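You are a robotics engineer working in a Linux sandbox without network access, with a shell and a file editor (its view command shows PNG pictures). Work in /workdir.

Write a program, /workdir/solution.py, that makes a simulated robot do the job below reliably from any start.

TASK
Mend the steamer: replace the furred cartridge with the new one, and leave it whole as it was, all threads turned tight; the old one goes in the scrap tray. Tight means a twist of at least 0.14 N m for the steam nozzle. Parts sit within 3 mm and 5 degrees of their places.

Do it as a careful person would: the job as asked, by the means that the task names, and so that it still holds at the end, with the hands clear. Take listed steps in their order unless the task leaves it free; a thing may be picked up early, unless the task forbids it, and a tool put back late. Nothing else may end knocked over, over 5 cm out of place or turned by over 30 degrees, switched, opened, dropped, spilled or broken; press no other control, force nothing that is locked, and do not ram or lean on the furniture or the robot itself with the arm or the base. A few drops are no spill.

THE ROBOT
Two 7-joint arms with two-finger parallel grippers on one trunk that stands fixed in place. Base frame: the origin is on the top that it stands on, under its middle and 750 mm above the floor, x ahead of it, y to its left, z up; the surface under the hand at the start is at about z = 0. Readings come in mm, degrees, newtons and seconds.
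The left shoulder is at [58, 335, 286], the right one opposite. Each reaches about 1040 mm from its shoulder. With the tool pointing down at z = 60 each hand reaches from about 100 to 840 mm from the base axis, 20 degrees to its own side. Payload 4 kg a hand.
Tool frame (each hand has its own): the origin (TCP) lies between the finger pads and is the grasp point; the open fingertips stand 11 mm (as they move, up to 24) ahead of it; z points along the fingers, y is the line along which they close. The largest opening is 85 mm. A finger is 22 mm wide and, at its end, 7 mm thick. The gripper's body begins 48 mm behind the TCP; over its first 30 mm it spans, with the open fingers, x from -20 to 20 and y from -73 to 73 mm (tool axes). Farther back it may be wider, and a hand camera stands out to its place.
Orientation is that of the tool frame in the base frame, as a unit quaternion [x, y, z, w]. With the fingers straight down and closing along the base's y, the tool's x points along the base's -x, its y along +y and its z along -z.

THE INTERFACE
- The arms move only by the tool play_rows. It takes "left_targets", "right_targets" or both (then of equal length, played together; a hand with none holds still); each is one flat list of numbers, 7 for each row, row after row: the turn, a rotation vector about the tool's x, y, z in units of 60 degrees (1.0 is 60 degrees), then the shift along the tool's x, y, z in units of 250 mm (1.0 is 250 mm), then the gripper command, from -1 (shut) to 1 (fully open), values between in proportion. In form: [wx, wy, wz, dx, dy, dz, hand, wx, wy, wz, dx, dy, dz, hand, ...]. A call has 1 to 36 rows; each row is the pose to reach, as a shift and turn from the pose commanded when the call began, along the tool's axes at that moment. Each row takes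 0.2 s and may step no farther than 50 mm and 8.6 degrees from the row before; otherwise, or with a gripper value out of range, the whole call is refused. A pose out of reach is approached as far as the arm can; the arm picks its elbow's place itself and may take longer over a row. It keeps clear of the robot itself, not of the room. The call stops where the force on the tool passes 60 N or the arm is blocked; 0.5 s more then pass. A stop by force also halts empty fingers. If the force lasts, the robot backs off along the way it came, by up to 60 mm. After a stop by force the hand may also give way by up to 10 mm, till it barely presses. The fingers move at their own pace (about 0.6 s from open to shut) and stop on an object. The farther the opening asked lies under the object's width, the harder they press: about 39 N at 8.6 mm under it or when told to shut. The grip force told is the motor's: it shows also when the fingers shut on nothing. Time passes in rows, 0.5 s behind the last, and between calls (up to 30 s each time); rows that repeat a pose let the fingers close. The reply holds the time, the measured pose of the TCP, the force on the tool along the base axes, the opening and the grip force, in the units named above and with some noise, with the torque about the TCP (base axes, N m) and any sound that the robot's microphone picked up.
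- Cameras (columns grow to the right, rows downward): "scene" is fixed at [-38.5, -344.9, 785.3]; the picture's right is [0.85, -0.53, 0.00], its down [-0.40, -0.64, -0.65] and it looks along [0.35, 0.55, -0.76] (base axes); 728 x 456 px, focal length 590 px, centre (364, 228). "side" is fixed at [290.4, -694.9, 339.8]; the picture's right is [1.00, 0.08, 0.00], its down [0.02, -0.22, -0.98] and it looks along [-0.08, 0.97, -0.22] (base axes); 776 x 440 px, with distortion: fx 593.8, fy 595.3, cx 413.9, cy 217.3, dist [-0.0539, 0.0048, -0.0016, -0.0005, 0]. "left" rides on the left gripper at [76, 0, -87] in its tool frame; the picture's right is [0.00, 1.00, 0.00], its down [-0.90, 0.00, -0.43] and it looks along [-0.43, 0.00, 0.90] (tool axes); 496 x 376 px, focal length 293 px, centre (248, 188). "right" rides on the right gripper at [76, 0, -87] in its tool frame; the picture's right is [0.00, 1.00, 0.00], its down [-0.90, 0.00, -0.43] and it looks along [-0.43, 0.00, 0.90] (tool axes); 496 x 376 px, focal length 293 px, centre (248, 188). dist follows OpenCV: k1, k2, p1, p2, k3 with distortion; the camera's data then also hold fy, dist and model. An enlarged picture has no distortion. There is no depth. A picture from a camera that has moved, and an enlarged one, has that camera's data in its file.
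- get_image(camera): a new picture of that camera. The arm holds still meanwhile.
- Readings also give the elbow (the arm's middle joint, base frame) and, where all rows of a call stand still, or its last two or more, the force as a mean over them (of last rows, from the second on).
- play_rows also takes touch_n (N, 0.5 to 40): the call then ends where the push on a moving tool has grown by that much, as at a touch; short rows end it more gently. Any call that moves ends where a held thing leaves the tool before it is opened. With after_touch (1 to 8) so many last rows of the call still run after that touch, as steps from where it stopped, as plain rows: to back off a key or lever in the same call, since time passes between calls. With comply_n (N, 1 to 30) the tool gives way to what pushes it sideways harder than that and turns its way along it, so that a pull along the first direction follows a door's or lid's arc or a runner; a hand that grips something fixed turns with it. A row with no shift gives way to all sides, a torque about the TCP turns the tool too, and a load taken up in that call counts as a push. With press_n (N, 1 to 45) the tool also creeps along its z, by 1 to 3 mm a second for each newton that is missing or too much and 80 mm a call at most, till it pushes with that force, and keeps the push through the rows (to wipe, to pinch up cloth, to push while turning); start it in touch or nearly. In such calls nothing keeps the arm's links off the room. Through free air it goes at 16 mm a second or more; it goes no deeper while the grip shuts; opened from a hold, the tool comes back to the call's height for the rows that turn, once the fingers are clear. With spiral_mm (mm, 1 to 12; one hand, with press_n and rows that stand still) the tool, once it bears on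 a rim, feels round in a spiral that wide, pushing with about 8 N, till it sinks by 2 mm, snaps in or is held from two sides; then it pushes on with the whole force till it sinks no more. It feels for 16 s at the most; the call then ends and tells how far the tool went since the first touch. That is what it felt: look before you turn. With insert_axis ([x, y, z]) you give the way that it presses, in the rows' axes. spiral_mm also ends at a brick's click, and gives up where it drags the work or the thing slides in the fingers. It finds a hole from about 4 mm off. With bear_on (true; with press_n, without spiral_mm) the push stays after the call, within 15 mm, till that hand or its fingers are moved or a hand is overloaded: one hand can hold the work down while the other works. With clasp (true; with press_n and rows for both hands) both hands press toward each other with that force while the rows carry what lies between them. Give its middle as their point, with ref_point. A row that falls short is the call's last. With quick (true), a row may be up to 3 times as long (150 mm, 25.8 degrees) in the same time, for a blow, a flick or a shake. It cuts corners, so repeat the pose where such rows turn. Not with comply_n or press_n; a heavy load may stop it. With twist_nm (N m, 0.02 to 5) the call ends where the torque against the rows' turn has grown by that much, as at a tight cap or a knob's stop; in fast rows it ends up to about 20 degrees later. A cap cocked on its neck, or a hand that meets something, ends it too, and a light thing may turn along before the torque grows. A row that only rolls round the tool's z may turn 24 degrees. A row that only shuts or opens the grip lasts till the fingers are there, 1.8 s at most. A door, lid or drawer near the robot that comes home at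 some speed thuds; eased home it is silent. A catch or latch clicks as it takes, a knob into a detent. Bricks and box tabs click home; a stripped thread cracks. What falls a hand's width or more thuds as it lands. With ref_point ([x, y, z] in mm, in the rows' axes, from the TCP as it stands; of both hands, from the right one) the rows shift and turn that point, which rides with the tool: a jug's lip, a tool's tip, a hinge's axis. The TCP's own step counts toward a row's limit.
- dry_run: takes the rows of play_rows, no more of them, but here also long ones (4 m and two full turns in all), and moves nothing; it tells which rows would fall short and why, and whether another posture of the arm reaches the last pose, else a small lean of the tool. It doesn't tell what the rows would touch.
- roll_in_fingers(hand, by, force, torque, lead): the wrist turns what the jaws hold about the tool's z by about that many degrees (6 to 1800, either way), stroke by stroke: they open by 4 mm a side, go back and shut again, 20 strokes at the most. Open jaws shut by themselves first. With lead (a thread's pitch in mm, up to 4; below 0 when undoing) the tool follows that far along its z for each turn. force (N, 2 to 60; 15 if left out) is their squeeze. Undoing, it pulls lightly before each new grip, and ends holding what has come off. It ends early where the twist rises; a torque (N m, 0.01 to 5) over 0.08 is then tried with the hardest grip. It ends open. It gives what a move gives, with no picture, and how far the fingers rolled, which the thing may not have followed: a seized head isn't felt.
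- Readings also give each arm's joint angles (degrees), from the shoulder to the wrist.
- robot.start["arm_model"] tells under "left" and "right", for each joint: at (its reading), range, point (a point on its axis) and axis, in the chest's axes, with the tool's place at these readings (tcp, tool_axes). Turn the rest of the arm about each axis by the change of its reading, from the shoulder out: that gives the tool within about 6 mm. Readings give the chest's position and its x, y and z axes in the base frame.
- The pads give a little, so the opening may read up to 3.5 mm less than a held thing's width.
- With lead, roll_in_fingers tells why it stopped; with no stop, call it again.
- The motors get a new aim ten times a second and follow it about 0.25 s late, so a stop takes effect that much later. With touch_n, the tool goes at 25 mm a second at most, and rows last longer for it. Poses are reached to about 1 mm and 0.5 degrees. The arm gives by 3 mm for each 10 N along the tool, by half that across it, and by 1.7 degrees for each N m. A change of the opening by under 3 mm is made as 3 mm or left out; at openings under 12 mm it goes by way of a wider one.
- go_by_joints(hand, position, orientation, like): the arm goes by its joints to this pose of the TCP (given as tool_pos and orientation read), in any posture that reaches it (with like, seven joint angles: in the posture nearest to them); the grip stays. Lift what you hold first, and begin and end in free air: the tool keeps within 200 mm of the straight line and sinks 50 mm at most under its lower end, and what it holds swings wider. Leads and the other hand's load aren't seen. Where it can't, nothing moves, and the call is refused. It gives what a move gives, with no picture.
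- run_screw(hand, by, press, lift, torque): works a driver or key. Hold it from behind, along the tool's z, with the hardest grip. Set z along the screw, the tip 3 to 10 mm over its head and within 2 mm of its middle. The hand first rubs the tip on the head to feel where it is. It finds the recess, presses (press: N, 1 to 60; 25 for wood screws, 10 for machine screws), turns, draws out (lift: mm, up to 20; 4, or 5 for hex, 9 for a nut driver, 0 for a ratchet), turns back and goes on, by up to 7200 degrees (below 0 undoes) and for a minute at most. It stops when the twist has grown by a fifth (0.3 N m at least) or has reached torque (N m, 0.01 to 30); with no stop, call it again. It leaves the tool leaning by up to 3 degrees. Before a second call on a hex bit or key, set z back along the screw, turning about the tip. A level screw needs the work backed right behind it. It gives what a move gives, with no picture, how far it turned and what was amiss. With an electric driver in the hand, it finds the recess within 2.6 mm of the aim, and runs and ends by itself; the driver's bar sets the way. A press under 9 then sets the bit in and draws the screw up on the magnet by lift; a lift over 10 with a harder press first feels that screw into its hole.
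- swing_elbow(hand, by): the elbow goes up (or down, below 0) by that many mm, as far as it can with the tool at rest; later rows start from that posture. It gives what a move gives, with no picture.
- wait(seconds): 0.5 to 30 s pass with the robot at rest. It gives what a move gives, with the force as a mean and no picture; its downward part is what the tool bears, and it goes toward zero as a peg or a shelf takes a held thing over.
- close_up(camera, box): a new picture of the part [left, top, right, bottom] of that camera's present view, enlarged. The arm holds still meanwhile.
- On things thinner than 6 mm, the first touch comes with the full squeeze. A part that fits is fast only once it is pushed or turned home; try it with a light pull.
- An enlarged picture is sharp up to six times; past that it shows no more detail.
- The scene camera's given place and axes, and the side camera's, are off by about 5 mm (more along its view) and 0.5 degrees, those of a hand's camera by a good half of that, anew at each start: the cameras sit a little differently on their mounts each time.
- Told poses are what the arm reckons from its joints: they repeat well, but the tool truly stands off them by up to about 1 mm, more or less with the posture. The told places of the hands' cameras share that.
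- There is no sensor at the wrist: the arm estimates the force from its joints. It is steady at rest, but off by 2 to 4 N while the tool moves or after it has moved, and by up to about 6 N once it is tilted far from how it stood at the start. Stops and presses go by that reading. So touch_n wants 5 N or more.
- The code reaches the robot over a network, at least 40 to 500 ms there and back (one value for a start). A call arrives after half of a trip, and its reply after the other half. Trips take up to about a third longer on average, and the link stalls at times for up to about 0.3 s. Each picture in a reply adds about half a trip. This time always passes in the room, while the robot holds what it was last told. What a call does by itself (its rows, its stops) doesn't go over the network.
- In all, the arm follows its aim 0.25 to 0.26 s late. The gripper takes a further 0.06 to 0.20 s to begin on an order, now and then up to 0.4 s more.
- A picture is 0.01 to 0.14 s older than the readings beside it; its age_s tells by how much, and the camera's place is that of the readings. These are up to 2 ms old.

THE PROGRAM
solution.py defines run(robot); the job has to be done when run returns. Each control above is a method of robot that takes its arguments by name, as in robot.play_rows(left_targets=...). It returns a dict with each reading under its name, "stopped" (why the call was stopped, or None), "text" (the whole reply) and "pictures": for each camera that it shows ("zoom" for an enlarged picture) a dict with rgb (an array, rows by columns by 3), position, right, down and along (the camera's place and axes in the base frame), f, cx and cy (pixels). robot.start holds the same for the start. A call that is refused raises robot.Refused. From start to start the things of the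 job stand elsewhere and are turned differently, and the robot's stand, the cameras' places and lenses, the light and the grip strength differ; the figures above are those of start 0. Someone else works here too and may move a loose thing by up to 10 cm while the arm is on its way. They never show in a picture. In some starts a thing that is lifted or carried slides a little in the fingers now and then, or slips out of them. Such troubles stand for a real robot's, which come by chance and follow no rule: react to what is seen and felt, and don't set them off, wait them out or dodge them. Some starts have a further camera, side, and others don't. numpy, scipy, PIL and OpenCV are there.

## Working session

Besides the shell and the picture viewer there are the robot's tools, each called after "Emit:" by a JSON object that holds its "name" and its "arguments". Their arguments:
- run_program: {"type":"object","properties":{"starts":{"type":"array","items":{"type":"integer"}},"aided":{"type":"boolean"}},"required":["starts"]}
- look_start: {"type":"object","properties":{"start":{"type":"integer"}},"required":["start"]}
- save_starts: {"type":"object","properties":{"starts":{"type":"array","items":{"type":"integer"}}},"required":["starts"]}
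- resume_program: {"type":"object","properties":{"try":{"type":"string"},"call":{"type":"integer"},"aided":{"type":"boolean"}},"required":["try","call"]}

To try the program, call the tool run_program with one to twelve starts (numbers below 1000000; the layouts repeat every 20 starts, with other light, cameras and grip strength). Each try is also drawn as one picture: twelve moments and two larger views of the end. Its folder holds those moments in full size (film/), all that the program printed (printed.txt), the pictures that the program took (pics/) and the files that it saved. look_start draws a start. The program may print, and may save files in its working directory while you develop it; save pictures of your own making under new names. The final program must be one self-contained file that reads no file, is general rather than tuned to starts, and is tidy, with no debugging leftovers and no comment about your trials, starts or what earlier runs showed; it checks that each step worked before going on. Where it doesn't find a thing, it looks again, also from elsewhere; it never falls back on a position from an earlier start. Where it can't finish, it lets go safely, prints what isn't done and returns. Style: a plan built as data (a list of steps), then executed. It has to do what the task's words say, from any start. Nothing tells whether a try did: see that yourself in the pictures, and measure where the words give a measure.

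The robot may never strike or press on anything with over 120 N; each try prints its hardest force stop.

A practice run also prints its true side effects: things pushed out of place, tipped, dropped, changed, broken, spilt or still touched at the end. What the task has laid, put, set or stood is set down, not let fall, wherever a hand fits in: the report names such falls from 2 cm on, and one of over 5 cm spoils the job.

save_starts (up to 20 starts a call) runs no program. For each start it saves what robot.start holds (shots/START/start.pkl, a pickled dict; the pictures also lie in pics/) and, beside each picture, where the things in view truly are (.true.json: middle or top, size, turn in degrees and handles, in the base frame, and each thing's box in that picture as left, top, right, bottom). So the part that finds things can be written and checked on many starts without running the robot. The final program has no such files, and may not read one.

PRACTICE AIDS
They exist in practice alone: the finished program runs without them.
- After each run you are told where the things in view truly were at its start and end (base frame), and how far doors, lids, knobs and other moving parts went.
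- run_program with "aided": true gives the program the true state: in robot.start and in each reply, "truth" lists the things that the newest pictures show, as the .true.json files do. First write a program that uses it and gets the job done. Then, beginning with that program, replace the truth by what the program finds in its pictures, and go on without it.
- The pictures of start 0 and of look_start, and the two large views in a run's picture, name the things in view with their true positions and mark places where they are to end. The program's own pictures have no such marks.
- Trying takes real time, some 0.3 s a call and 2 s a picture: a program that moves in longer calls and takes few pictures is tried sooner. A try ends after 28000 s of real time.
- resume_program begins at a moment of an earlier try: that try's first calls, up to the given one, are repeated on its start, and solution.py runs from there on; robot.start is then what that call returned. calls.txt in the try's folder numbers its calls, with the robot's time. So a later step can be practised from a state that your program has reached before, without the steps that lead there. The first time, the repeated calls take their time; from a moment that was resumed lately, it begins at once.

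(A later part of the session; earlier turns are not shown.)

```bash
cd /workdir && cat dev/p5_job.py
```

```text
# ---------------------------------------------------------------- the job

HOVER = 70.0
STROKE = 176.0
YAWS = range(-165, 181, 15)
SURE = 0.55
NEAR_SEAT = 20.0    # of the nozzle's turn; from here on it is felt home
HARD_STOP = 0.6     # torque over that of free turning: met once
STEADY_STOP = 0.2   # or kept up over many degrees
REST = np.array([330.0, 620.0, 380.0])
MEETINGS = [np.array([380.0, 110.0, 215.0]), np.array([330.0, 100.0, 260.0])]
LOOKOUTS = [(np.array([x, y, z], float), tool_axes(yaw, turn(yaw * UP) @ [0, pitch, 0]))
            for x, y, z, yaw, pitch in [(335, 20, 415, 0, 22), (300, 165, 350, 0, 20),
                                        (340, -170, 380, -15, 20), (250, 100, 340, -180, 10),
                                        (280, -150, 340, -180, 10)]]


class Job:
    """What is known of the table, and the steps that work on it."""

    def __init__(self, robot):
        self.link = Link(robot)
        self.arm, self.idle = Arm(self.link, "right"), Arm(self.link, "left")
        self.poses = {}     # of the parts that are in no hand, as last seen
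        self.mounted = [BASE, OLD, NOZZLE, DOME]
        self.tray = None
        self.overviews = []
        self.spoilt = []    # places where the hand or a part has met something unforeseen

    # ---- moving among the things

    def obstacles(self, without=None):
        points = [pose.place(part.surface) for part, pose in self.poses.items()
                  if part is not without]
        if self.tray is not None:
            for start, end in zip(self.tray, np.roll(self.tray, 1, axis=0)):
                points += [np.linspace(start, end, 30) - drop * UP for drop in (0, 10, 20)]
        column = circles([(48, z) for z in range(0, 260, 12)], 32)
        points += [at_height(arm.shoulder, 0) + column for arm in (self.arm, self.idle)]
        return np.vstack(points)

    def safe_height(self, *all_axes):
        tops = [pose.place(part.surface)[:, 2].max() for part, pose in self.poses.items()]
        return max([110, *tops]) + 14 + max(self.arm.hang(axes) for axes in (*all_axes, tool_axes(0)))

    def rise(self, *all_axes):
        arm = self.arm
        height = self.safe_height(arm.axes, *all_axes)
        if arm.position[2] < height - 4:
            arm.move(at_height(arm.position, height), step=15)

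    def travel(self, position, axes):
        """Goes up, across over everything, and down to a pose."""
        arm = self.arm
        height = self.safe_height(arm.axes, axes)
        if apart(position, arm.position) > 8 or np.linalg.norm(turn_between(arm.axes, axes)) > 8:
            self.rise(axes)
            arm.move(at_height(position, max(height, position[2])), axes, step=25)
        elif position[2] < arm.position[2]:
            arm.move(at_height(position, max(position[2], min(height, arm.position[2]))), axes)
        else:
            arm.move(position, axes)
        if apart(position, arm.position) > 12 or (
                arm.position[2] > position[2] + 0.5 and not arm.feel(position)):
            self.spoilt.append((position, axes))
            raise Trouble(f"something is in the way of the {arm.name} arm")

    def choose(self, options, opening, without=None):
        """The reachable one of the (cost, position, axes) options that has most room."""
        arm, points, scored = self.arm, self.obstacles(without), []
        for cost, position, axes in options:
            roll = abs(wrapped(yaw_and_lean(axes)[0] - arm.easy_yaw(position)))
            room = clearance(position, axes, opening, points)
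            tried = sum(np.linalg.norm(np.cross(position - place, way[:, 2])) < 15
                        and angle_between(axes[:, 1], way[:, 1]) < 25 for place, way in self.spoilt)
            if roll < 150 and room > 1:
                scored.append((cost + 0.1 * max(roll - 100, 0) + 15 * tried - min(room, 14),
                               position, axes))
        scored.sort(key=lambda entry: entry[0])
        for _, position, axes in scored[:4] + scored[4::max(1, len(scored) // 24)]:
            if arm.reaches(position, axes, self.safe_height(arm.axes, axes), HOVER):
                return position, axes
        return None

    def rest(self, arm):
        """Takes an arm out to its side, above all things, and there brings its elbow up."""
        position = REST * [1, arm.side, 1]
        axes = tool_axes(arm.easy_yaw(position))
        if arm.position[2] < 320:
            arm.move(at_height(arm.position, 330))
        arm.move(position, axes)
        like = [-arm.side * bearing_of(position - arm.shoulder), 10, 0, 85, 0, 85, 0]
        if np.abs(arm.read("joint angles") - like).max() > 50:
            self.link.call("go_by_joints", hand=arm.name, like=like, position=position.tolist(),
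                           orientation=Rotation.from_matrix(axes).as_quat().tolist())
            arm.reckon(anew=True)

    def change_arms(self):
        self.rest(self.arm)
        self.arm, self.idle = self.idle, self.arm

    def suit_arm_to(self, place):
        """Changes arms if the other one reaches a place with more ease."""
        if self.idle.strain(place) < self.arm.strain(place):
            if self.arm.held:
                self.set_aside(self.arm.held)
            self.change_arms()

    # ---- seeing

    def look(self, points=None, margin=15.0):
        view = self.arm.look(points, margin)
        if self.arm.held:
            view.block(self.arm.held_pose().place(self.arm.held.surface * 1.03))
        return view

    def note(self, part, pose):
        """Keeps a part's pose; a part of the steamer tells where all of it is."""
        if part not in self.mounted:
            self.poses[part] = pose
            return
        for other in self.mounted:
            z = self.poses[other].foot[2] if other in self.poses else other.seat_z
            self.poses[other] = Pose(at_height(pose.foot, z))

    def levels(self, part):
        if part in self.mounted:
            return [self.poses[part].foot[2] if part in self.poses else part.seat_z]
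        return [0.0, PLATE_Z, part.seat_z]

    def sight(self, part, guess=None):
        """Measures a part near a guess, by a close look. Returns whether it is there."""
        guess = guess or self.poses[part]
        loose = part not in self.mounted
        view = self.look(guess.place(NECK.points if part is BASE else part.surface))
        if part is BASE and len(self.mounted) > 1:
            view.block(guess.place(circles([(18.5, NECK_Z), (18.5, 98)])))
        freedom = ANY_WAY if loose else ON_LEVEL if self.arm.calibrated else UPRIGHT
        pose, quality = fit(view, part.shapes, guess, freedom)
        if quality < 0.8:
            pose, quality = best([(pose, quality), spot(view, part, self.levels(part), freedom)])
        if quality < SURE or not -15 < pose.at(part.middle)[2] < 190:
            return False
        if part is NEW:
            pose = stripes_down(view, pose)
        elif part is OLD and pose.axis[2] < 0:
            pose = pose.flipped(part.length)
        if loose and pose.tilt < 7 and part is not DOME:
            pose = fit(view, part.shapes, Pose(pose.at(part.middle) - part.middle * UP),
                       UPRIGHT, reaches=(3, 1.5, 1))[0]
        self.note(part, pose)
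        return True

    def search(self, found_in, what):
        """Looks from here and then from each lookout, till found_in likes a view."""
        arm = self.arm
        self.rise()
        if found_in(self.look()):
            return
        for position, axes in LOOKOUTS:
            if arm.side > 0:
                mirror = np.diag([1.0, -1.0, 1.0])
                position, axes = mirror @ position, mirror @ axes @ mirror
            arm.move(position, axes)
            if found_in(self.look()):
                return
        raise Trouble(f"the {what} is nowhere to be seen")

    def part_in(self, view, part):
        """Takes a close look at each place where the view may show the part."""
        tried = []
        for guess in guesses(view, part, self.levels(part), part not in self.mounted):
            pixel = view.project(guess.at(part.middle))
            if len(tried) < 4 and all(np.linalg.norm(pixel - other) > 15 for other in tried):
                tried.append(pixel)
                if self.sight(part, guess):
                    return True
        return False

    def find(self, part):
        self.search(lambda view: self.part_in(view, part), part.name)

    def known(self, part):
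        """The pose of a part, which is searched for if there is none."""
        if part not in self.poses:
            self.find(part)
        return self.poses[part]

    def tray_in(self, view):
        rim = spot_tray(view)
        self.tray = self.tray if rim is None else rim
        return rim is not None

    def visit(self, part):
        """Measures a part from close by, looking past what the hand holds."""
        arm = self.arm
        for _ in range(3):
            before = self.known(part).at(part.middle)
            axes = tool_axes(arm.easy_yaw(before))
            peek = 45 * axes[:, 0]
            if arm.held is DOME:
                axes = tool_axes(arm.yaw)
                peek = np.copysign(165, axes[:, 1] @ (before - arm.position)) * axes[:, 1]
            self.travel(at_height(before - peek, max(self.safe_height(axes), 165)), axes)
            if not self.sight(part):
                self.find(part)
            elif apart(before, self.poses[part].at(part.middle)) < 15:
                return
        raise Trouble(f"the {part.name} does not stay where it was seen")

    def measure_steamer(self):
        """Visits the part by which the steamer is best seen as it now is."""
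        self.visit(next((part for part in (DOME, NOZZLE) if part in self.mounted), BASE))

    def calibrate(self, hand):
        """Finds how the camera sits on a hand, by views of the dome's knob from several sides."""
        if self.arm.name != hand:
            self.change_arms()
        self.measure_steamer()
        arm, pose, sightings = self.arm, self.poses[DOME], []
        low = pose.at(DOME.length)[2] + 18
        yaw = arm.easy_yaw(pose.foot)
        for roll, aside, up in [(-88, 0, HOVER), (-88, 0, 0), (88, 0, 0), (88, 40, HOVER)]:
            axes = tool_axes(yaw + roll)
            arm.move(at_height(pose.foot - aside * axes[:, 0], low + up), axes)
            view = arm.look(pose.place(KNOB.points))
            seen, quality = fit(view, [KNOB], pose, UPRIGHT, reaches=(9, 5, 2.5, 1.2, 1))
            if quality < SURE:
                raise Trouble("the dome's knob is no longer in view")
            sightings.append((view, seen.at(KNOB.middle)))
        mount, middle, miss = camera_mount(sightings, pose.at(KNOB.middle)[2])
        if miss > 1.0:
            raise Trouble("the views of the steamer do not agree")
        arm.mount, arm.calibrated = mount, True
        self.note(DOME, Pose(middle))

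    # ---- taking hold

    def grasps(self, part, pose, roll):
        """The ways to take a part: by its top if it stands, else across it near its foot."""
        if pose.tilt < 35 or part is DOME:
            slants = (0,) if part in self.mounted else (0, 18, -18, 33, -33)
            wanted = self.arm.easy_yaw(pose.foot) + roll
            for off, slant in itertools.product(YAWS, slants):
                axes = tool_axes(wanted + off, swing(UP, pose.axis)) @ turn([0, slant, 0])
                cost = (abs(off) / 60 + abs(slant) / (8 if pose.tilt > 12 else 2)
                        + angle_between(axes[:, 2], -UP) / 10)
                yield cost, pose.at(part.grip_at - 12) - (12 + abs(slant) / 9) * axes[:, 2], axes
            return
        across = unit(-UP + pose.axis[2] * pose.axis + 1e-3 * level(0))
        rounds = range(-30, 31, 15) if pose.tilt < 150 else range(0, 360, 30)
        heights = (10,) if part is NOZZLE else (20, 14)
        for about, lean, sign, height, depth in itertools.product(
                rounds, (0, 15, 30), (1, -1), heights, (12, 9)):
            straight = turn(about * pose.axis) @ across
            closing = unit(np.cross(straight, pose.axis))
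            fingers = turn(lean * closing) @ straight
            axes = np.column_stack([np.cross(sign * closing, fingers), sign * closing, fingers])
            cost = (abs(about) + lean) / 10 + (sign < 0) + (heights[0] - height + 12 - depth) / 3
            yield cost, pose.at(height) - depth * fingers, axes

    def line_up(self, part, roll):
        """Brings the open hand to hover over a part. Returns the grasp, in the part's terms."""
        for _ in range(5):
            self.suit_arm_to(self.known(part).foot)
            if apart(self.arm.position, self.poses[part].foot) > 120:
                self.visit(self.seen_by(part))
            before = self.poses[part]
            grasp = self.choose(self.grasps(part, before, roll), part.width + 22, part)
            if grasp is None:
                self.change_arms()
                grasp = self.choose(self.grasps(part, before, roll), part.width + 22, part)
            if grasp is None:
                if part not in self.mounted:
                    del self.poses[part]
                raise Trouble(f"no hand can get at the {part.name}")
            position, axes = grasp
            self.arm.opening = part.width + 22
            self.travel(position - HOVER * axes[:, 2], axes)
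            if not self.sight(self.seen_by(part)):
                self.find(self.seen_by(part))
                continue
            after = self.poses[part]
            if (np.linalg.norm(after.at(part.middle) - before.at(part.middle)) < 9
                    and angle_between(after.axis, before.axis) < 9):
                rotation = turn(swing(before.axis, after.axis))
                return after.foot + rotation @ (position - before.foot), rotation @ axes
        raise Trouble(f"the {part.name} does not stay where it was seen")

    def seen_by(self, part):
        """A cartridge in the steamer is found by the neck round it."""
        return BASE if part in self.mounted and part in (OLD, NEW) else part

    def grasp(self, part, roll=0.0):
        """Shuts a hand on a part where it is."""
        position, axes = self.line_up(part, roll)
        arm, before = self.arm, self.poses[part]
        arm.move(position - HOVER * axes[:, 2], axes)
        if not arm.feel(position):
            self.spoilt.append((position, axes))
            raise Trouble(f"the fingers met something on their way to the {part.name}")
        if not self.sight(self.seen_by(part)):
            self.spoilt.append((position, axes))
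            raise Trouble(f"the {part.name} is not between the fingers")
        shift = at_height(self.poses[part].at(part.grip_at) - before.at(part.grip_at), 0)
        if np.linalg.norm(shift) > 12:
            raise Trouble(f"the {part.name} has been moved")
        if part in self.mounted:
            arm.move(position + shift, axes)
        arm.shut_on(part)

    def take(self, part):
< truncated lines 314-375 >
...e grasp from the top on a part that the other hand holds near its foot."""
        closing = unit(np.cross(giver_axes[:, 2], pose.axis))
        axes = np.column_stack([np.cross(closing, -pose.axis), closing, -pose.axis])
        return pose.at(max(part.grip_at, part.length - 3)), axes

    # ---- setting down

    def carrying(self, foot, yaw):
        """The tool's pose with the held part upright on its foot."""
        axes = tool_axes(yaw)
        axes = turn(swing(axes @ self.arm.hold.axis, UP)) @ axes
        return foot - axes @ self.arm.hold.foot, axes

    def lower_onto(self, foot, yaw, above):
        """Lowers the held part toward a place. Returns how far short of it the part stands."""
        arm = self.arm
        position, axes = self.carrying(foot, yaw)
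        self.travel(position + above * UP, axes)
        arm.feel(position - 8 * UP, step=2)
        return arm.held_pose().foot[2] - foot[2]

    def release(self):
        """Opens the fingers and lifts them clear."""
        arm, part = self.arm, self.arm.held
        self.poses[part] = arm.held_pose()
        arm.let_go(part)
        arm.move(arm.position - HOVER * arm.axes[:, 2], step=15)

    def stand(self, feet):
        """Stands the held part on that one of the (cost, place) pairs which suits best."""
        arm, part = self.arm, self.arm.held
        arm.measure_hold()
        choice = self.choose([(cost + abs(off) / 15, *self.carrying(foot, arm.yaw + off))
                              for cost, foot in feet for off in YAWS], part.width + 22)
        if choice is None:
            raise Trouble(f"there is no room to set down the {part.name}")
        foot, yaw = arm.hold.moved(*choice).foot, yaw_and_lean(choice[1])[0]
        position, axes = choice
        self.travel(at_height(position, self.safe_height(axes)), axes)
        arm.measure_hold()
        if self.lower_onto(foot, yaw, above=20) > 8:
            self.spoilt.append(choice)
            raise Trouble(f"the {part.name} met something above its place")
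        self.release()

    def bare_places(self, part):
        """(cost, place) pairs on the bare table, near the steamer and out of the way."""
        places = np.array([(x, y, 0.0) for x in range(170, 480, 10) for y in range(-420, 430, 10)])
        reach = np.linalg.norm((places - self.arm.shoulder)[:, :2], axis=1)
        places = places[(reach > 265) & (reach < 620)]
        known = cKDTree(self.obstacles()[:, :2]).query(places[:, :2])[0]
        for other, pose in self.poses.items():
            keep_off = other.radius + (90 if other in (OLD, NEW) else 0)
            known = np.minimum(known, np.linalg.norm((places - pose.foot)[:, :2], axis=1) - keep_off)
        for place, _ in self.spoilt:
            known = np.minimum(known, np.linalg.norm((places - place)[:, :2], axis=1) + 10)
        for tolerance in (0.03, 0.045, 0.07):
            seen = np.max([bare_table(view, places, tolerance) for view in self.overviews], axis=0)
            room = np.minimum(seen + 8, known) - part.radius
            cost = np.linalg.norm(places - self.poses[BASE].foot, axis=1) - 2 * np.minimum(room, 45)
            order = [index for index in np.argsort(cost) if room[index] > 18]
            if order:
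                return [((cost[index] - cost.min()) / 20, places[index]) for index in order[:40:8]]
        return []

    # ---- the steps

    def survey(self):
        for position, axes in LOOKOUTS[:3]:
            self.arm.move(position, axes)
            view = self.look()
            self.overviews.append(view)
            if NEW not in self.poses:
                self.part_in(view, NEW)
            if self.tray is None:
                self.tray_in(view)
        self.known(NEW)
        if self.tray is None:
            self.search(self.tray_in, "scrap tray")

    def set_aside(self, part):
        self.pick_up(part)
        self.stand(self.bare_places(part))
        if not self.sight(part) or self.poses[part].tilt > 8:
            raise Trouble(f"the {part.name} does not stand where it was put")

    def wind(self, part, angle, **options):
        """Turns the gripped nozzle on its thread. Returns False if a twist ended that."""
        arm, before = self.arm, self.arm.axes
        free = arm.roll(angle, THREAD_LEAD * angle * UP, **options)
        rise = THREAD_LEAD * (angle if free else -turn_between(before, arm.axes)[2])
        self.poses[part] = Pose(self.poses[part].at(rise))
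        return free

    def grip_anew(self, part, angle, first_place):
        """Opens after a stroke, rolls back, and shuts over the axis that the hand went round."""
        arm = self.arm
        middle = (first_place + arm.measured()[0]) / 2
        arm.let_go(part)
        arm.roll(angle, at_height(middle - arm.position, 0))
        arm.shut_on(part)

    def unscrew(self, part):
        self.grasp(part, roll=-STROKE / 2)
        arm = self.arm
        for stroke in range(12):
            first_place = arm.measured()[0]
            self.wind(part, STROKE, step=15 if stroke else 8)
            if self.poses[part].foot[2] > NOZZLE_LOOSE_Z:
                self.poses[part] = Pose(at_height(self.poses[part].foot, NOZZLE_LOOSE_Z))
                hold, start = self.poses[part].seen_from(*arm.measured()), arm.position
                if arm.move(start + 10 * UP, step=1, touch_n=TOUCH):
                    self.take(part)
                    arm.hold = hold
                    return
                arm.move(start)
            self.grip_anew(part, -STROKE, first_place)
        raise Trouble(f"the {part.name} does not come off")

    def scrap(self, part):
        self.suit_arm_to(self.tray.mean(0))
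        self.pick_up(part)
        arm = self.arm
        for _ in range(3):
            before = self.tray.mean(0)
            axes = tool_axes(arm.easy_yaw(before))
            self.travel(at_height(before - 50 * axes[:, 0], self.safe_height(axes)), axes)
            self.search(self.tray_in, "scrap tray")
            if apart(before, self.tray.mean(0)) < 20:
                break
        middle = at_height(self.tray.mean(0), TRAY_FLOOR_Z)
        self.stand([(0, middle), *((3, middle + 15 * level(way)) for way in range(0, 360, 60))])
        if not self.lies_in_tray(part):
            raise Trouble(f"the {part.name} is not in the tray")

    def lies_in_tray(self, part):
        self.visit(part)
        self.search(self.tray_in, "scrap tray")
        middle = self.poses[part].at(part.middle)
        rim = self.tray[:, :2].astype(np.float32)
        return cv2.pointPolygonTest(rim, middle[:2].tolist(), True) > 10 and middle[2] < 55

    def inspect_tray(self, part):
        self.suit_arm_to(self.tray.mean(0))
        if self.arm.held or not self.lies_in_tray(part):
            self.scrap(part)

    def over_steamer(self, part, z):
        """Brings the part, held truly, to the steamer. Returns where its foot goes, and the yaw."""
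        for _ in range(3):
            self.pick_up(part)
            if self.arm.holds_truly():
                self.measure_steamer()
                self.arm.measure_hold()
            if self.arm.holds_truly():
                return at_height(self.poses[BASE].foot, z), self.arm.yaw
            self.set_aside(part)
        raise Trouble(f"the {part.name} sits askew in the fingers")

    def insert(self, part):
        if part not in self.mounted:
            foot, yaw = self.over_steamer(part, part.seat_z)
            arm, depth = self.arm, NECK_Z - part.seat_z
            if self.lower_onto(foot, yaw, above=depth + 10) > depth - 6:
                arm.bear(30, spiral_mm=4)
            if arm.held_pose().foot[2] > NECK_Z - 6:
                raise Trouble(f"the {part.name} does not go into the neck")
            arm.bear(30)
            self.release()
            self.mounted.append(part)
            self.poses[part] = Pose(foot)
        for force in (35, 45):
            self.measure_height(part)
            if self.press(part, force) < 2:
                return
        raise Trouble(f"the {part.name} does not go home")

    def measure_height(self, part):
        """Sees how high the cartridge stands in the neck."""
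        self.measure_steamer()
        seat = Pose(at_height(self.poses[BASE].foot, part.seat_z))
        view = self.look(seat.place(part.surface + 20 * UP))
        view.block(seat.place(circles([(part.radius + 2, -3), (24, NECK_Z - part.seat_z)])))
        pose, quality = best(fit(view, part.shapes, Pose(seat.at(up)), leeway((0.2, 0.2, 10)))
                             for up in (0, 10, 20, 30))
        if quality < 0.35:
            self.mounted.remove(part)
            del self.poses[part]
            raise Trouble(f"the {part.name} is not in the neck")
        self.poses[part] = Pose(seat.at(max(0, pose.foot[2] - part.seat_z)))

    def press(self, part, force):
        """Pushes on a part with the shut fingers. Returns how far over its seat it then is."""
        arm, reach = self.arm, part.length + fingertips(0)
        top = self.poses[part].at(reach)
        self.travel(top + 30 * UP, tool_axes(arm.yaw))
        arm.grip(0.0)
        arm.feel(top - 3 * UP, step=2)
        arm.bear(force)
        proud = arm.position[2] - reach - part.seat_z
        arm.move(top + 40 * UP, step=10)
        arm.grip(part.width + 22)
        arm.reckon(anew=True)
        return proud

    def put_on(self, part, z, above):
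        """Sets a part on the steamer, lets it settle, and sees that it sits in the middle."""
        foot, yaw = self.over_steamer(part, z)
        short = self.lower_onto(foot, yaw, above)
        if short > 7:
            raise Trouble(f"the {part.name} does not go down on the steamer")
        if part is DOME:
            self.arm.bear(25)
        self.release()
        view = self.look(Pose(foot).place(part.surface))
        pose, quality = fit(view, part.shapes, Pose(foot), ON_LEVEL)
        if quality < SURE or apart(pose.foot, foot) > 2.5:
            raise Trouble(f"the {part.name} sits askew")
        self.mounted.append(part)
        self.poses[part] = Pose(foot)

    def screw_on(self, part):
        if part not in self.mounted:
            self.put_on(part, NOZZLE_LOOSE_Z, above=40)
        self.grasp(part, roll=STROKE / 2)
        arm, tight = self.arm, self.run_down(part)
        arm.let_go(part)
        arm.move(arm.position + HOVER * UP, step=15)
        seat = Pose(at_height(self.poses[part].foot, part.seat_z))
        view = self.look(seat.place(part.surface))
        pose, quality = best(fit(view, part.shapes, Pose(seat.at(up)), UPRIGHT) for up in (0, 6))
        proud = pose.foot[2] - part.seat_z if quality > SURE else 0
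        self.poses[part] = Pose(seat.at(proud if proud > 4 else 0))
        if proud > 4:
            self.unscrew(part)
            raise Trouble(f"the {part.name} has not gone down its thread")
        if not tight:
            raise Trouble(f"the {part.name} is not tight")

    def turn_left(self, part):
        """The angle that the nozzle has yet to turn to its seat, by count."""
        return (self.poses[part].foot[2] - part.seat_z) / THREAD_LEAD

    def run_down(self, part):
        """Screws the gripped nozzle down, stroke by stroke. Returns whether it got tight."""
        while self.turn_left(part) > -150:
            first_place, before = self.arm.measured()[0], self.turn_left(part)
            angle = min(STROKE, before - NEAR_SEAT)
            if angle < 5 or not self.wind(part, -angle, step=8, twist_nm=0.5):
                if abs(angle) > 5:      # the count is out, and the nozzle may bear on its seat
                    self.wind(part, NEAR_SEAT, step=4)
                if self.tighten(part):
                    return True
            self.grip_anew(part, before - self.turn_left(part), first_place)
        return False

    def tighten(self, part):
        """Turns on degree by degree. Returns whether the torque rose over that of free turning."""
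        twists = []
        while len(twists) < 3 * NEAR_SEAT:
            self.wind(part, -1.0, step=0.5)
            twists.append(self.arm.twist())
            rise = np.array(twists[6:]) - np.median(twists[:6])
            steady = len(rise) >= 20 and np.percentile(rise[-20:], 25) > STEADY_STOP
            if (rise > HARD_STOP).any() or (steady and self.turn_left(part) < 0):
                return True
        return False

    def press_on(self, part):
        if part not in self.mounted:
            self.link.sounds.clear()
            self.put_on(part, part.seat_z, above=15)
        for force in (25, 35, 45, None):
            if any("snap" in sound or "click" in sound for sound in self.link.sounds):
                return
            if force:
                self.press(part, force)
        raise Trouble(f"the {part.name} does not snap home")

    def withdraw(self):
        self.rest(self.arm)

    # ---- when a step goes wrong

    def recover(self):
        """Draws the hands back from whatever they touch; what is held stays held."""
        for arm in (self.idle, self.arm):
            if not arm.held and arm.opening < 50:
                arm.grip(min(max(arm.read("grip_width") + 22, 56), FULL_OPENING))
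            if arm.position[2] < 300:
                arm.move(arm.position - 50 * arm.axes[:, 2], step=10)
            if arm is self.idle:
                self.rest(arm)

    def give_up(self):
        """Sets down what is held and takes the hands away."""
        if self.arm.held:
            self.stand(self.bare_places(self.arm.held))
        self.rest(self.arm)


Step = namedtuple("Step", "name action arguments", defaults=[()])

PLAN = [
    Step("true up the left camera", Job.calibrate, ["left"]),
    Step("true up the right camera", Job.calibrate, ["right"]),
    Step("look over the table", Job.survey),
    Step("set the dome aside", Job.set_aside, [DOME]),
    Step("unscrew the nozzle", Job.unscrew, [NOZZLE]),
    Step("set the nozzle aside", Job.set_aside, [NOZZLE]),
    Step("put the old cartridge in the scrap tray", Job.scrap, [OLD]),
    Step("push the new cartridge home", Job.insert, [NEW]),
    Step("screw the nozzle on tight", Job.screw_on, [NOZZLE]),
    Step("press the dome on", Job.press_on, [DOME]),
    Step("see that the old cartridge is still in the tray", Job.inspect_tray, [OLD]),
    Step("take the hands away", Job.withdraw),
]
ATTEMPTS = 8


def attempt(name, action, *arguments):
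    try:
        action(*arguments)
    except Trouble as trouble:
        print(f"{name}: {trouble}")
        return False
    return True


def run(robot):
    job = Job(robot)
    for number, step in enumerate(PLAN):
        for _ in range(ATTEMPTS):
            if attempt(step.name, step.action, job, *step.arguments):
                break
            attempt("draw back", job.recover)
        else:
            attempt("let go", job.give_up)
            print("Not done:", "; ".join(left.name for left in PLAN[number:]))
            return
    print("The steamer is mended.")
```

```bash
cd /workdir && sed -n 310,378p dev/p5_job.py; cat dev/p4_arm.py
```

```text
            arm.move(position + shift, axes)
        arm.shut_on(part)

    def take(self, part):
        """From here on the grasped part rides with the hand."""
        arm = self.arm
        arm.held, arm.hold = part, self.poses.pop(part).seen_from(*arm.measured())
        if part in self.mounted:
            self.mounted.remove(part)

    def lift(self, part):
        """Draws a grasped part out of its place, and puts it back if more comes along."""
        arm, pose, mounted = self.arm, self.poses[part], list(self.mounted)
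        start, away = arm.position, unit(UP + pose.axis) if pose.tilt < 45 else UP
        self.take(part)
        arm.move(start + 16 * away, step=2)
        arm.move(start + 60 * away, step=4)
        if arm.read("contact_force")[2] < -15:
            arm.feel(start, step=2)
            self.release()
            self.mounted, self.poses[part] = mounted, pose
            raise Trouble(f"the {part.name} is stuck")
        self.rise()

    def pick_up(self, part):
        """Leaves a part in the hand at work, held by its top and clear of all else."""
        if self.arm.held is not part:
            self.grasp(part)
            self.lift(part)
        if angle_between(self.arm.hold.axis, -UP) > 45:
            self.hand_over(part)

    def hand_over(self, part):
        """The other hand takes a part, held across, by its top."""
        giver, taker = self.arm, self.idle
        giver.measure_hold()
        for meeting, bearing in itertools.product(MEETINGS, (90, 120, 60, 145)):
            half = np.radians(angle_between(giver.hold.axis, -UP) / 2)
            across = np.sin(half) * level(taker.side * bearing)
            axes = Rotation.align_vectors([across + np.cos(half) * UP, across - np.cos(half) * UP],
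                                          [giver.hold.axis, UP])[0].as_matrix()
            position = meeting * [1, taker.side, 1]
            taken = self.end_on(part, giver.hold.moved(position, axes), axes)
            if giver.reaches(position, axes, 0, 0) and taker.reaches(*taken, 0, HOVER):
                break
        else:
            raise Trouble("the hands cannot meet")
        self.travel(position, axes)
        position, axes = self.end_on(part, giver.held_pose(), giver.axes)
        taker.opening = part.width + 22
        taker.move(position - HOVER * axes[:, 2], axes)
        giver.measure_hold()
        position, axes = self.end_on(part, giver.held_pose(), giver.axes)
        taker.move(position - 45 * axes[:, 2], axes)
        if not taker.feel(position):
            raise Trouble("the hands met too soon")
        taker.shut_on(part)
        taker.held, taker.hold = part, giver.held_pose().seen_from(*taker.measured())
        giver.let_go(part)
        self.arm, self.idle = taker, giver
        giver.move(giver.position - 80 * giver.axes[:, 2], step=15)
        self.rest(giver)

    @staticmethod
    def end_on(part, pose, giver_axes):
        """The grasp from the top on a part that the other hand holds near its foot."""
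        closing = unit(np.cross(giver_axes[:, 2], pose.axis))
        axes = np.column_stack([np.cross(closing, -pose.axis), closing, -pose.axis])
        return pose.at(max(part.grip_at, part.length - 3)), axes

# ---------------------------------------------------------------- the arms

FULL_OPENING = 85.0
TOUCH = 10.0
EASY_REACH = (270.0, 700.0)     # from the shoulder, as seen from above
HAND_BODY = np.array([[[-20, -73, -100], [20, 73, -48]],      # links
                      [[-46, -46, -320], [46, 46, -95]],      # wrist
                      [[40, -25, -120], [107, 25, -76]],      # camera
                      [[-62, -20, -120], [-38, 20, -78]],     # box opposite the camera
                      [[40, -30, -200], [85, 30, -160]]], float)


class Trouble(Exception):
    """Something is not as it should be; the step begins afresh."""


def fingertips(opening):
    """How far the fingertips stand ahead of the grasp point."""
    return np.interp(opening, [0, 34, 54, FULL_OPENING], [24, 22.7, 19.6, 11])


def finger_boxes(opening):
    """The fingers as boxes in the tool frame, each a lowest and a highest corner."""
    half, tip = opening / 2, fingertips(opening)
    finger = np.array([[[-11, half, tip - 16], [11, half + 8, tip]],
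                       [[-12, half, tip - 46], [12, half + 14, tip - 16]],
                       [[-20, half, tip - 75], [20, half + 33, tip - 46]]])
    return np.concatenate([finger, np.sort(finger * [1, -1, 1], axis=1)])


def clearance(position, axes, opening, points):
    """How near a hand in this pose comes to the points or the table."""
    boxes = np.concatenate([finger_boxes(opening), HAND_BODY])
    local = (points[np.linalg.norm(points - position, axis=1) < 330] - position) @ axes
    gaps = np.maximum(np.maximum(boxes[:, :1] - local, local - boxes[:, 1:]), 0)
    lowest = position[2] + (boxes * axes[2]).min(1).sum(1).min()
    return min(np.linalg.norm(gaps, axis=-1).min(initial=100.0), 2 * (lowest - 4))


class Link:
    """The robot, its latest readings and the sounds that it has heard."""

    def __init__(self, robot):
        self.robot, self.reading, self.sounds = robot, robot.start, []

    def call(self, control, **arguments):
        try:
            reply = getattr(self.robot, control)(**arguments)
        except self.robot.Refused as refusal:
            raise Trouble(f"{control} was refused: {refusal}") from refusal
        if "left_tool_pos" in reply:
            self.reading = reply
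        self.sounds += re.findall(r"heard: (.*)", reply["text"])
        return reply


class Arm:
    """One arm: the pose it was last told, its camera and what it holds."""

    def __init__(self, link, name):
        self.link, self.name, self.side = link, name, 1 if name == "left" else -1
        joints = np.array(link.robot.start["arm_model"][name]["point"])
        self.shoulder = joints[1] + link.reading["chest position"]
        self.position, self.axes = self.measured()
        self.readings = 1   # how many readings the told pose is reckoned from
        self.opening = FULL_OPENING
        self.held, self.hold = None, None
        self.mount, self.calibrated = np.zeros(6), False
        self.plain = View(link.robot.start["pictures"][name], self.mount)
        self.camera_at = self.axes.T @ (self.plain.position - self.position)
        self.camera_axes = self.axes.T @ self.plain.axes

    def read(self, name):
        return np.array(self.link.reading[f"{self.name}_{name}"], float)

    def measured(self):
        return self.read("tool_pos"), Rotation.from_quat(self.read("orientation")).as_matrix()

    @property
    def yaw(self):
        return yaw_and_lean(self.axes)[0]

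    def easy_yaw(self, position):
        """The yaw at which the last joint is in the middle of its range."""
        return bearing_of(position - self.shoulder) + 180

    def strain(self, position):
        """How far a place lies outside the ring in which the arm works with ease."""
        reach = apart(position, self.shoulder)
        return abs(reach - np.clip(reach, *EASY_REACH))

    def hang(self, axes):
        """How far the fingers, or what they hold, reach below the grasp point."""
        points = [corners(box) for box in (*finger_boxes(0), *finger_boxes(85), *HAND_BODY)]
        if self.held:
            points.append(self.hold.place(self.held.surface))
        return -(np.vstack(points) @ axes[2]).min()

    def way(self, start, end, shares):
        """Points on the line between two places, which bows out where it passes the shoulder."""
        points = start + np.outer(shares, end - start)
        outward = (points - self.shoulder) * [1, 1, 0]
        reach = np.linalg.norm(outward, axis=1, keepdims=True)
        least = min(reach[0, 0], reach[-1, 0], 340) - 3
        return points + outward * np.maximum(least / reach - 1, 0)

    def path(self, start, position, axes, step, turn_step):
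        """Poses from a start to a pose, turning the way that the last joint has room for."""
        (yaw, lean), (end_yaw, end_lean) = yaw_and_lean(start[1]), yaw_and_lean(axes)
        change = wrapped(end_yaw - yaw)
        roll = change - self.side * self.read("joint angles")[6] - wrapped(
            self.easy_yaw(position) - self.easy_yaw(self.position))
        if abs(roll) > 180 and abs(change) > 0.1:
            change -= 360 * np.sign(roll)
        legs = np.diff(self.way(start[0], position, np.linspace(0, 1, 41)), axis=0)
        count = int(1 + max(len(legs) * np.linalg.norm(legs, axis=1).max() / step,
                            (abs(change) + np.linalg.norm(end_lean - lean)) / turn_step) - 1e-6)
        shares = np.linspace(0, 1, max(count, 1) + 1)
        return [(point, tool_axes(yaw + share * change, lean + share * (end_lean - lean)))
                for share, point in zip(shares, self.way(start[0], position, shares))][1:]

    def rows(self, poses):
        rows, last = [], np.zeros(3)
        for position, axes in poses:
            vector = turn_between(self.axes, axes)
            if vector @ last < 0 and np.linalg.norm(last) > 90:
                vector -= 360 * unit(vector)
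            shift = self.axes.T @ (position - self.position)
            rows += [*vector / 60, *shift / 250, 2 * self.opening / FULL_OPENING - 1]
            last = vector
        return {f"{self.name}_targets": [float(value) for value in rows]}

    def reaches(self, position, axes, height, back):
        """Whether the arm can go across at a height and come to a pose along the tool's axis."""
        hover = position - back * axes[:, 2]
        start = (at_height(self.position, max(self.position[2], height)), self.axes)
        across = self.path(start, at_height(hover, max(hover[2], height)), axes, 80, 30)
        rows = self.rows([start, *across, (hover, axes), (position, axes)])
        return "fall short" not in self.link.call("dry_run", **rows)["text"]

    def play(self, poses, **options):
        """Plays the poses as rows. Returns False if a touch or a twist ended them early."""
        size = 36 if np.linalg.norm(turn_between(self.axes, poses[0][1])) < 4.5 else 21
        for first in range(0, len(poses), size):
            chunk = poses[first:first + size]
            reply = self.link.call("play_rows", **self.rows(chunk), **options)
            self.position, self.axes = chunk[-1]
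            short = "out of reach" in reply["text"]
            if reply["stopped"] or short or "press_n" in options:
                self.reckon(anew=True)
            elif (len(chunk) > 2 and (self.opening or self.held)
                  and np.linalg.norm(self.read("contact_force")) < 8):
                self.reckon(anew=np.linalg.norm(self.measured()[0] - self.position) > 3)
            if self.held and self.read("grip_width") < self.held.width - 8:
                part, self.held = self.held, None
                raise Trouble(f"the {part.name} has slipped out of the fingers")
            if reply["stopped"] and not options:
                raise Trouble(f"the {self.name} arm was stopped: {reply['stopped']}")
            if reply["stopped"] or short:
                return False
        return True

    def reckon(self, anew):
        """Keeps the told pose a running mean of the readings, which wander round it."""
        position, axes = self.measured()
        self.readings = 1 if anew else min(self.readings + 1, 6)
        self.position = self.position + (position - self.position) / self.readings
        self.axes = self.axes @ turn(turn_between(self.axes, axes) / self.readings)

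    def move(self, position, axes=None, step=30.0, **options):
        axes = self.axes if axes is None else axes
        poses = self.path((self.position, self.axes), position, axes, step, 8.0)
        return self.play(poses, **options)

    def feel(self, position, step=5.0):
        """Goes straight to a place unless it meets something. Returns whether it got there.

        The force reading drifts, so a touch counts only if it comes again at once.
        """
        while not self.move(position, step=step, touch_n=TOUCH):
            touched = self.position
            probe = touched + unit(position - touched) * min(7, np.linalg.norm(position - touched))
            if not self.move(probe, step=1.0, touch_n=TOUCH):
                return False
        return True

    def bear(self, force, **options):
        """Pushes along the tool's axis with a force, till the tool sinks no more."""
        for _ in range(8):
            before = self.position
            self.play([(self.position, self.axes)] * 10, press_n=force, **options)
            if options or (self.position - before) @ self.axes[:, 2] < 0.5:
                return

    def roll(self, angle, shift, step=22.0, **options):
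        """Turns the tool about its own axis, anticlockwise as seen from behind it."""
        shares = np.linspace(0, 1, int(np.ceil(abs(angle) / step)) + 1)[1:]
        return self.play([(self.position + share * shift, self.axes @ turn(-share * angle * UP))
                          for share in shares], **options)

    def twist(self):
        """The torque against a clockwise turn, as seen from above."""
        return self.read("wrist_torque")[2]

    def grip(self, opening):
        self.opening = opening
        self.play([(self.position, self.axes)])

    def shut_on(self, part):
        self.grip(0.0)
        width = self.read("grip_width")
        if abs(width - part.width) > 5:
            raise Trouble(f"the fingers shut to {width:.0f} mm, not on the {part.name}")

    def let_go(self, part):
        self.held = None
        self.grip(part.width + 22)

    def look(self, points=None, margin=15.0):
        """A picture from the hand's camera, enlarged round the points if there are any."""
        if points is None:
            picture = self.link.call("get_image", camera=self.name)["pictures"][self.name]
        else:
            box = self.box_round(points, margin)
            picture = self.link.call("close_up", camera=self.name, box=box)["pictures"]["zoom"]
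        view = View(picture, self.mount)
        position, axes = self.measured()
        for box in finger_boxes(self.read("grip_width")):
            view.block(position + corners(box + [[-1], [1]]) @ axes.T)
        return view

    def box_round(self, points, margin):
        position, axes = self.measured()
        plain = self.plain
        plain.position, plain.axes = position + axes @ self.camera_at, axes @ self.camera_axes
        pixels = np.clip(plain.project(points), 0, plain.size)
        span = np.ptp(pixels, axis=0) + 2 * margin * plain.scale(points.mean(0))
        size = plain.size * np.clip((span / plain.size).max(), 1 / 6, 1)
        corner = np.clip((pixels.min(0) + pixels.max(0) - size) / 2, 0, plain.size - size)
        return [int(value) for value in (*corner, *(corner + size))]

    def held_pose(self):
        return self.hold.moved(*self.measured())

    def holds_truly(self):
        """Whether the held part lies along the tool's axis."""
        at_pads = self.hold.at(self.held.grip_at - 12)
        return angle_between(self.hold.axis, -UP) < 12 and abs(at_pads[0]) < 4

    def measure_hold(self):
        """Sees how the held part sits in the fingers, since it may have slid."""
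        part, pose = self.held, self.held_pose()
        view = self.look(pose.place(part.surface))
        found, quality = fit(view, part.shapes, pose, leeway((0.1, 1, 5), (0.2,) * 3, self.axes))
        for slide, slant in itertools.product((0, 8, 16), (0, 8, -8, 18, -18)):
            if quality < 0.85:
                rotation = turn(slant * self.axes[:, 1])
                start = pose.moved(self.position - rotation @ self.position, rotation)
                start.foot += slide * self.axes[:, 2]
                other = fit(view, part.shapes, start, leeway((5, 1, 5), (1, 6, 1), self.axes))
                if other[1] > quality + 0.1:
                    found, quality = other
        if quality > 0.4:
            self.hold = found.seen_from(*self.measured())
```

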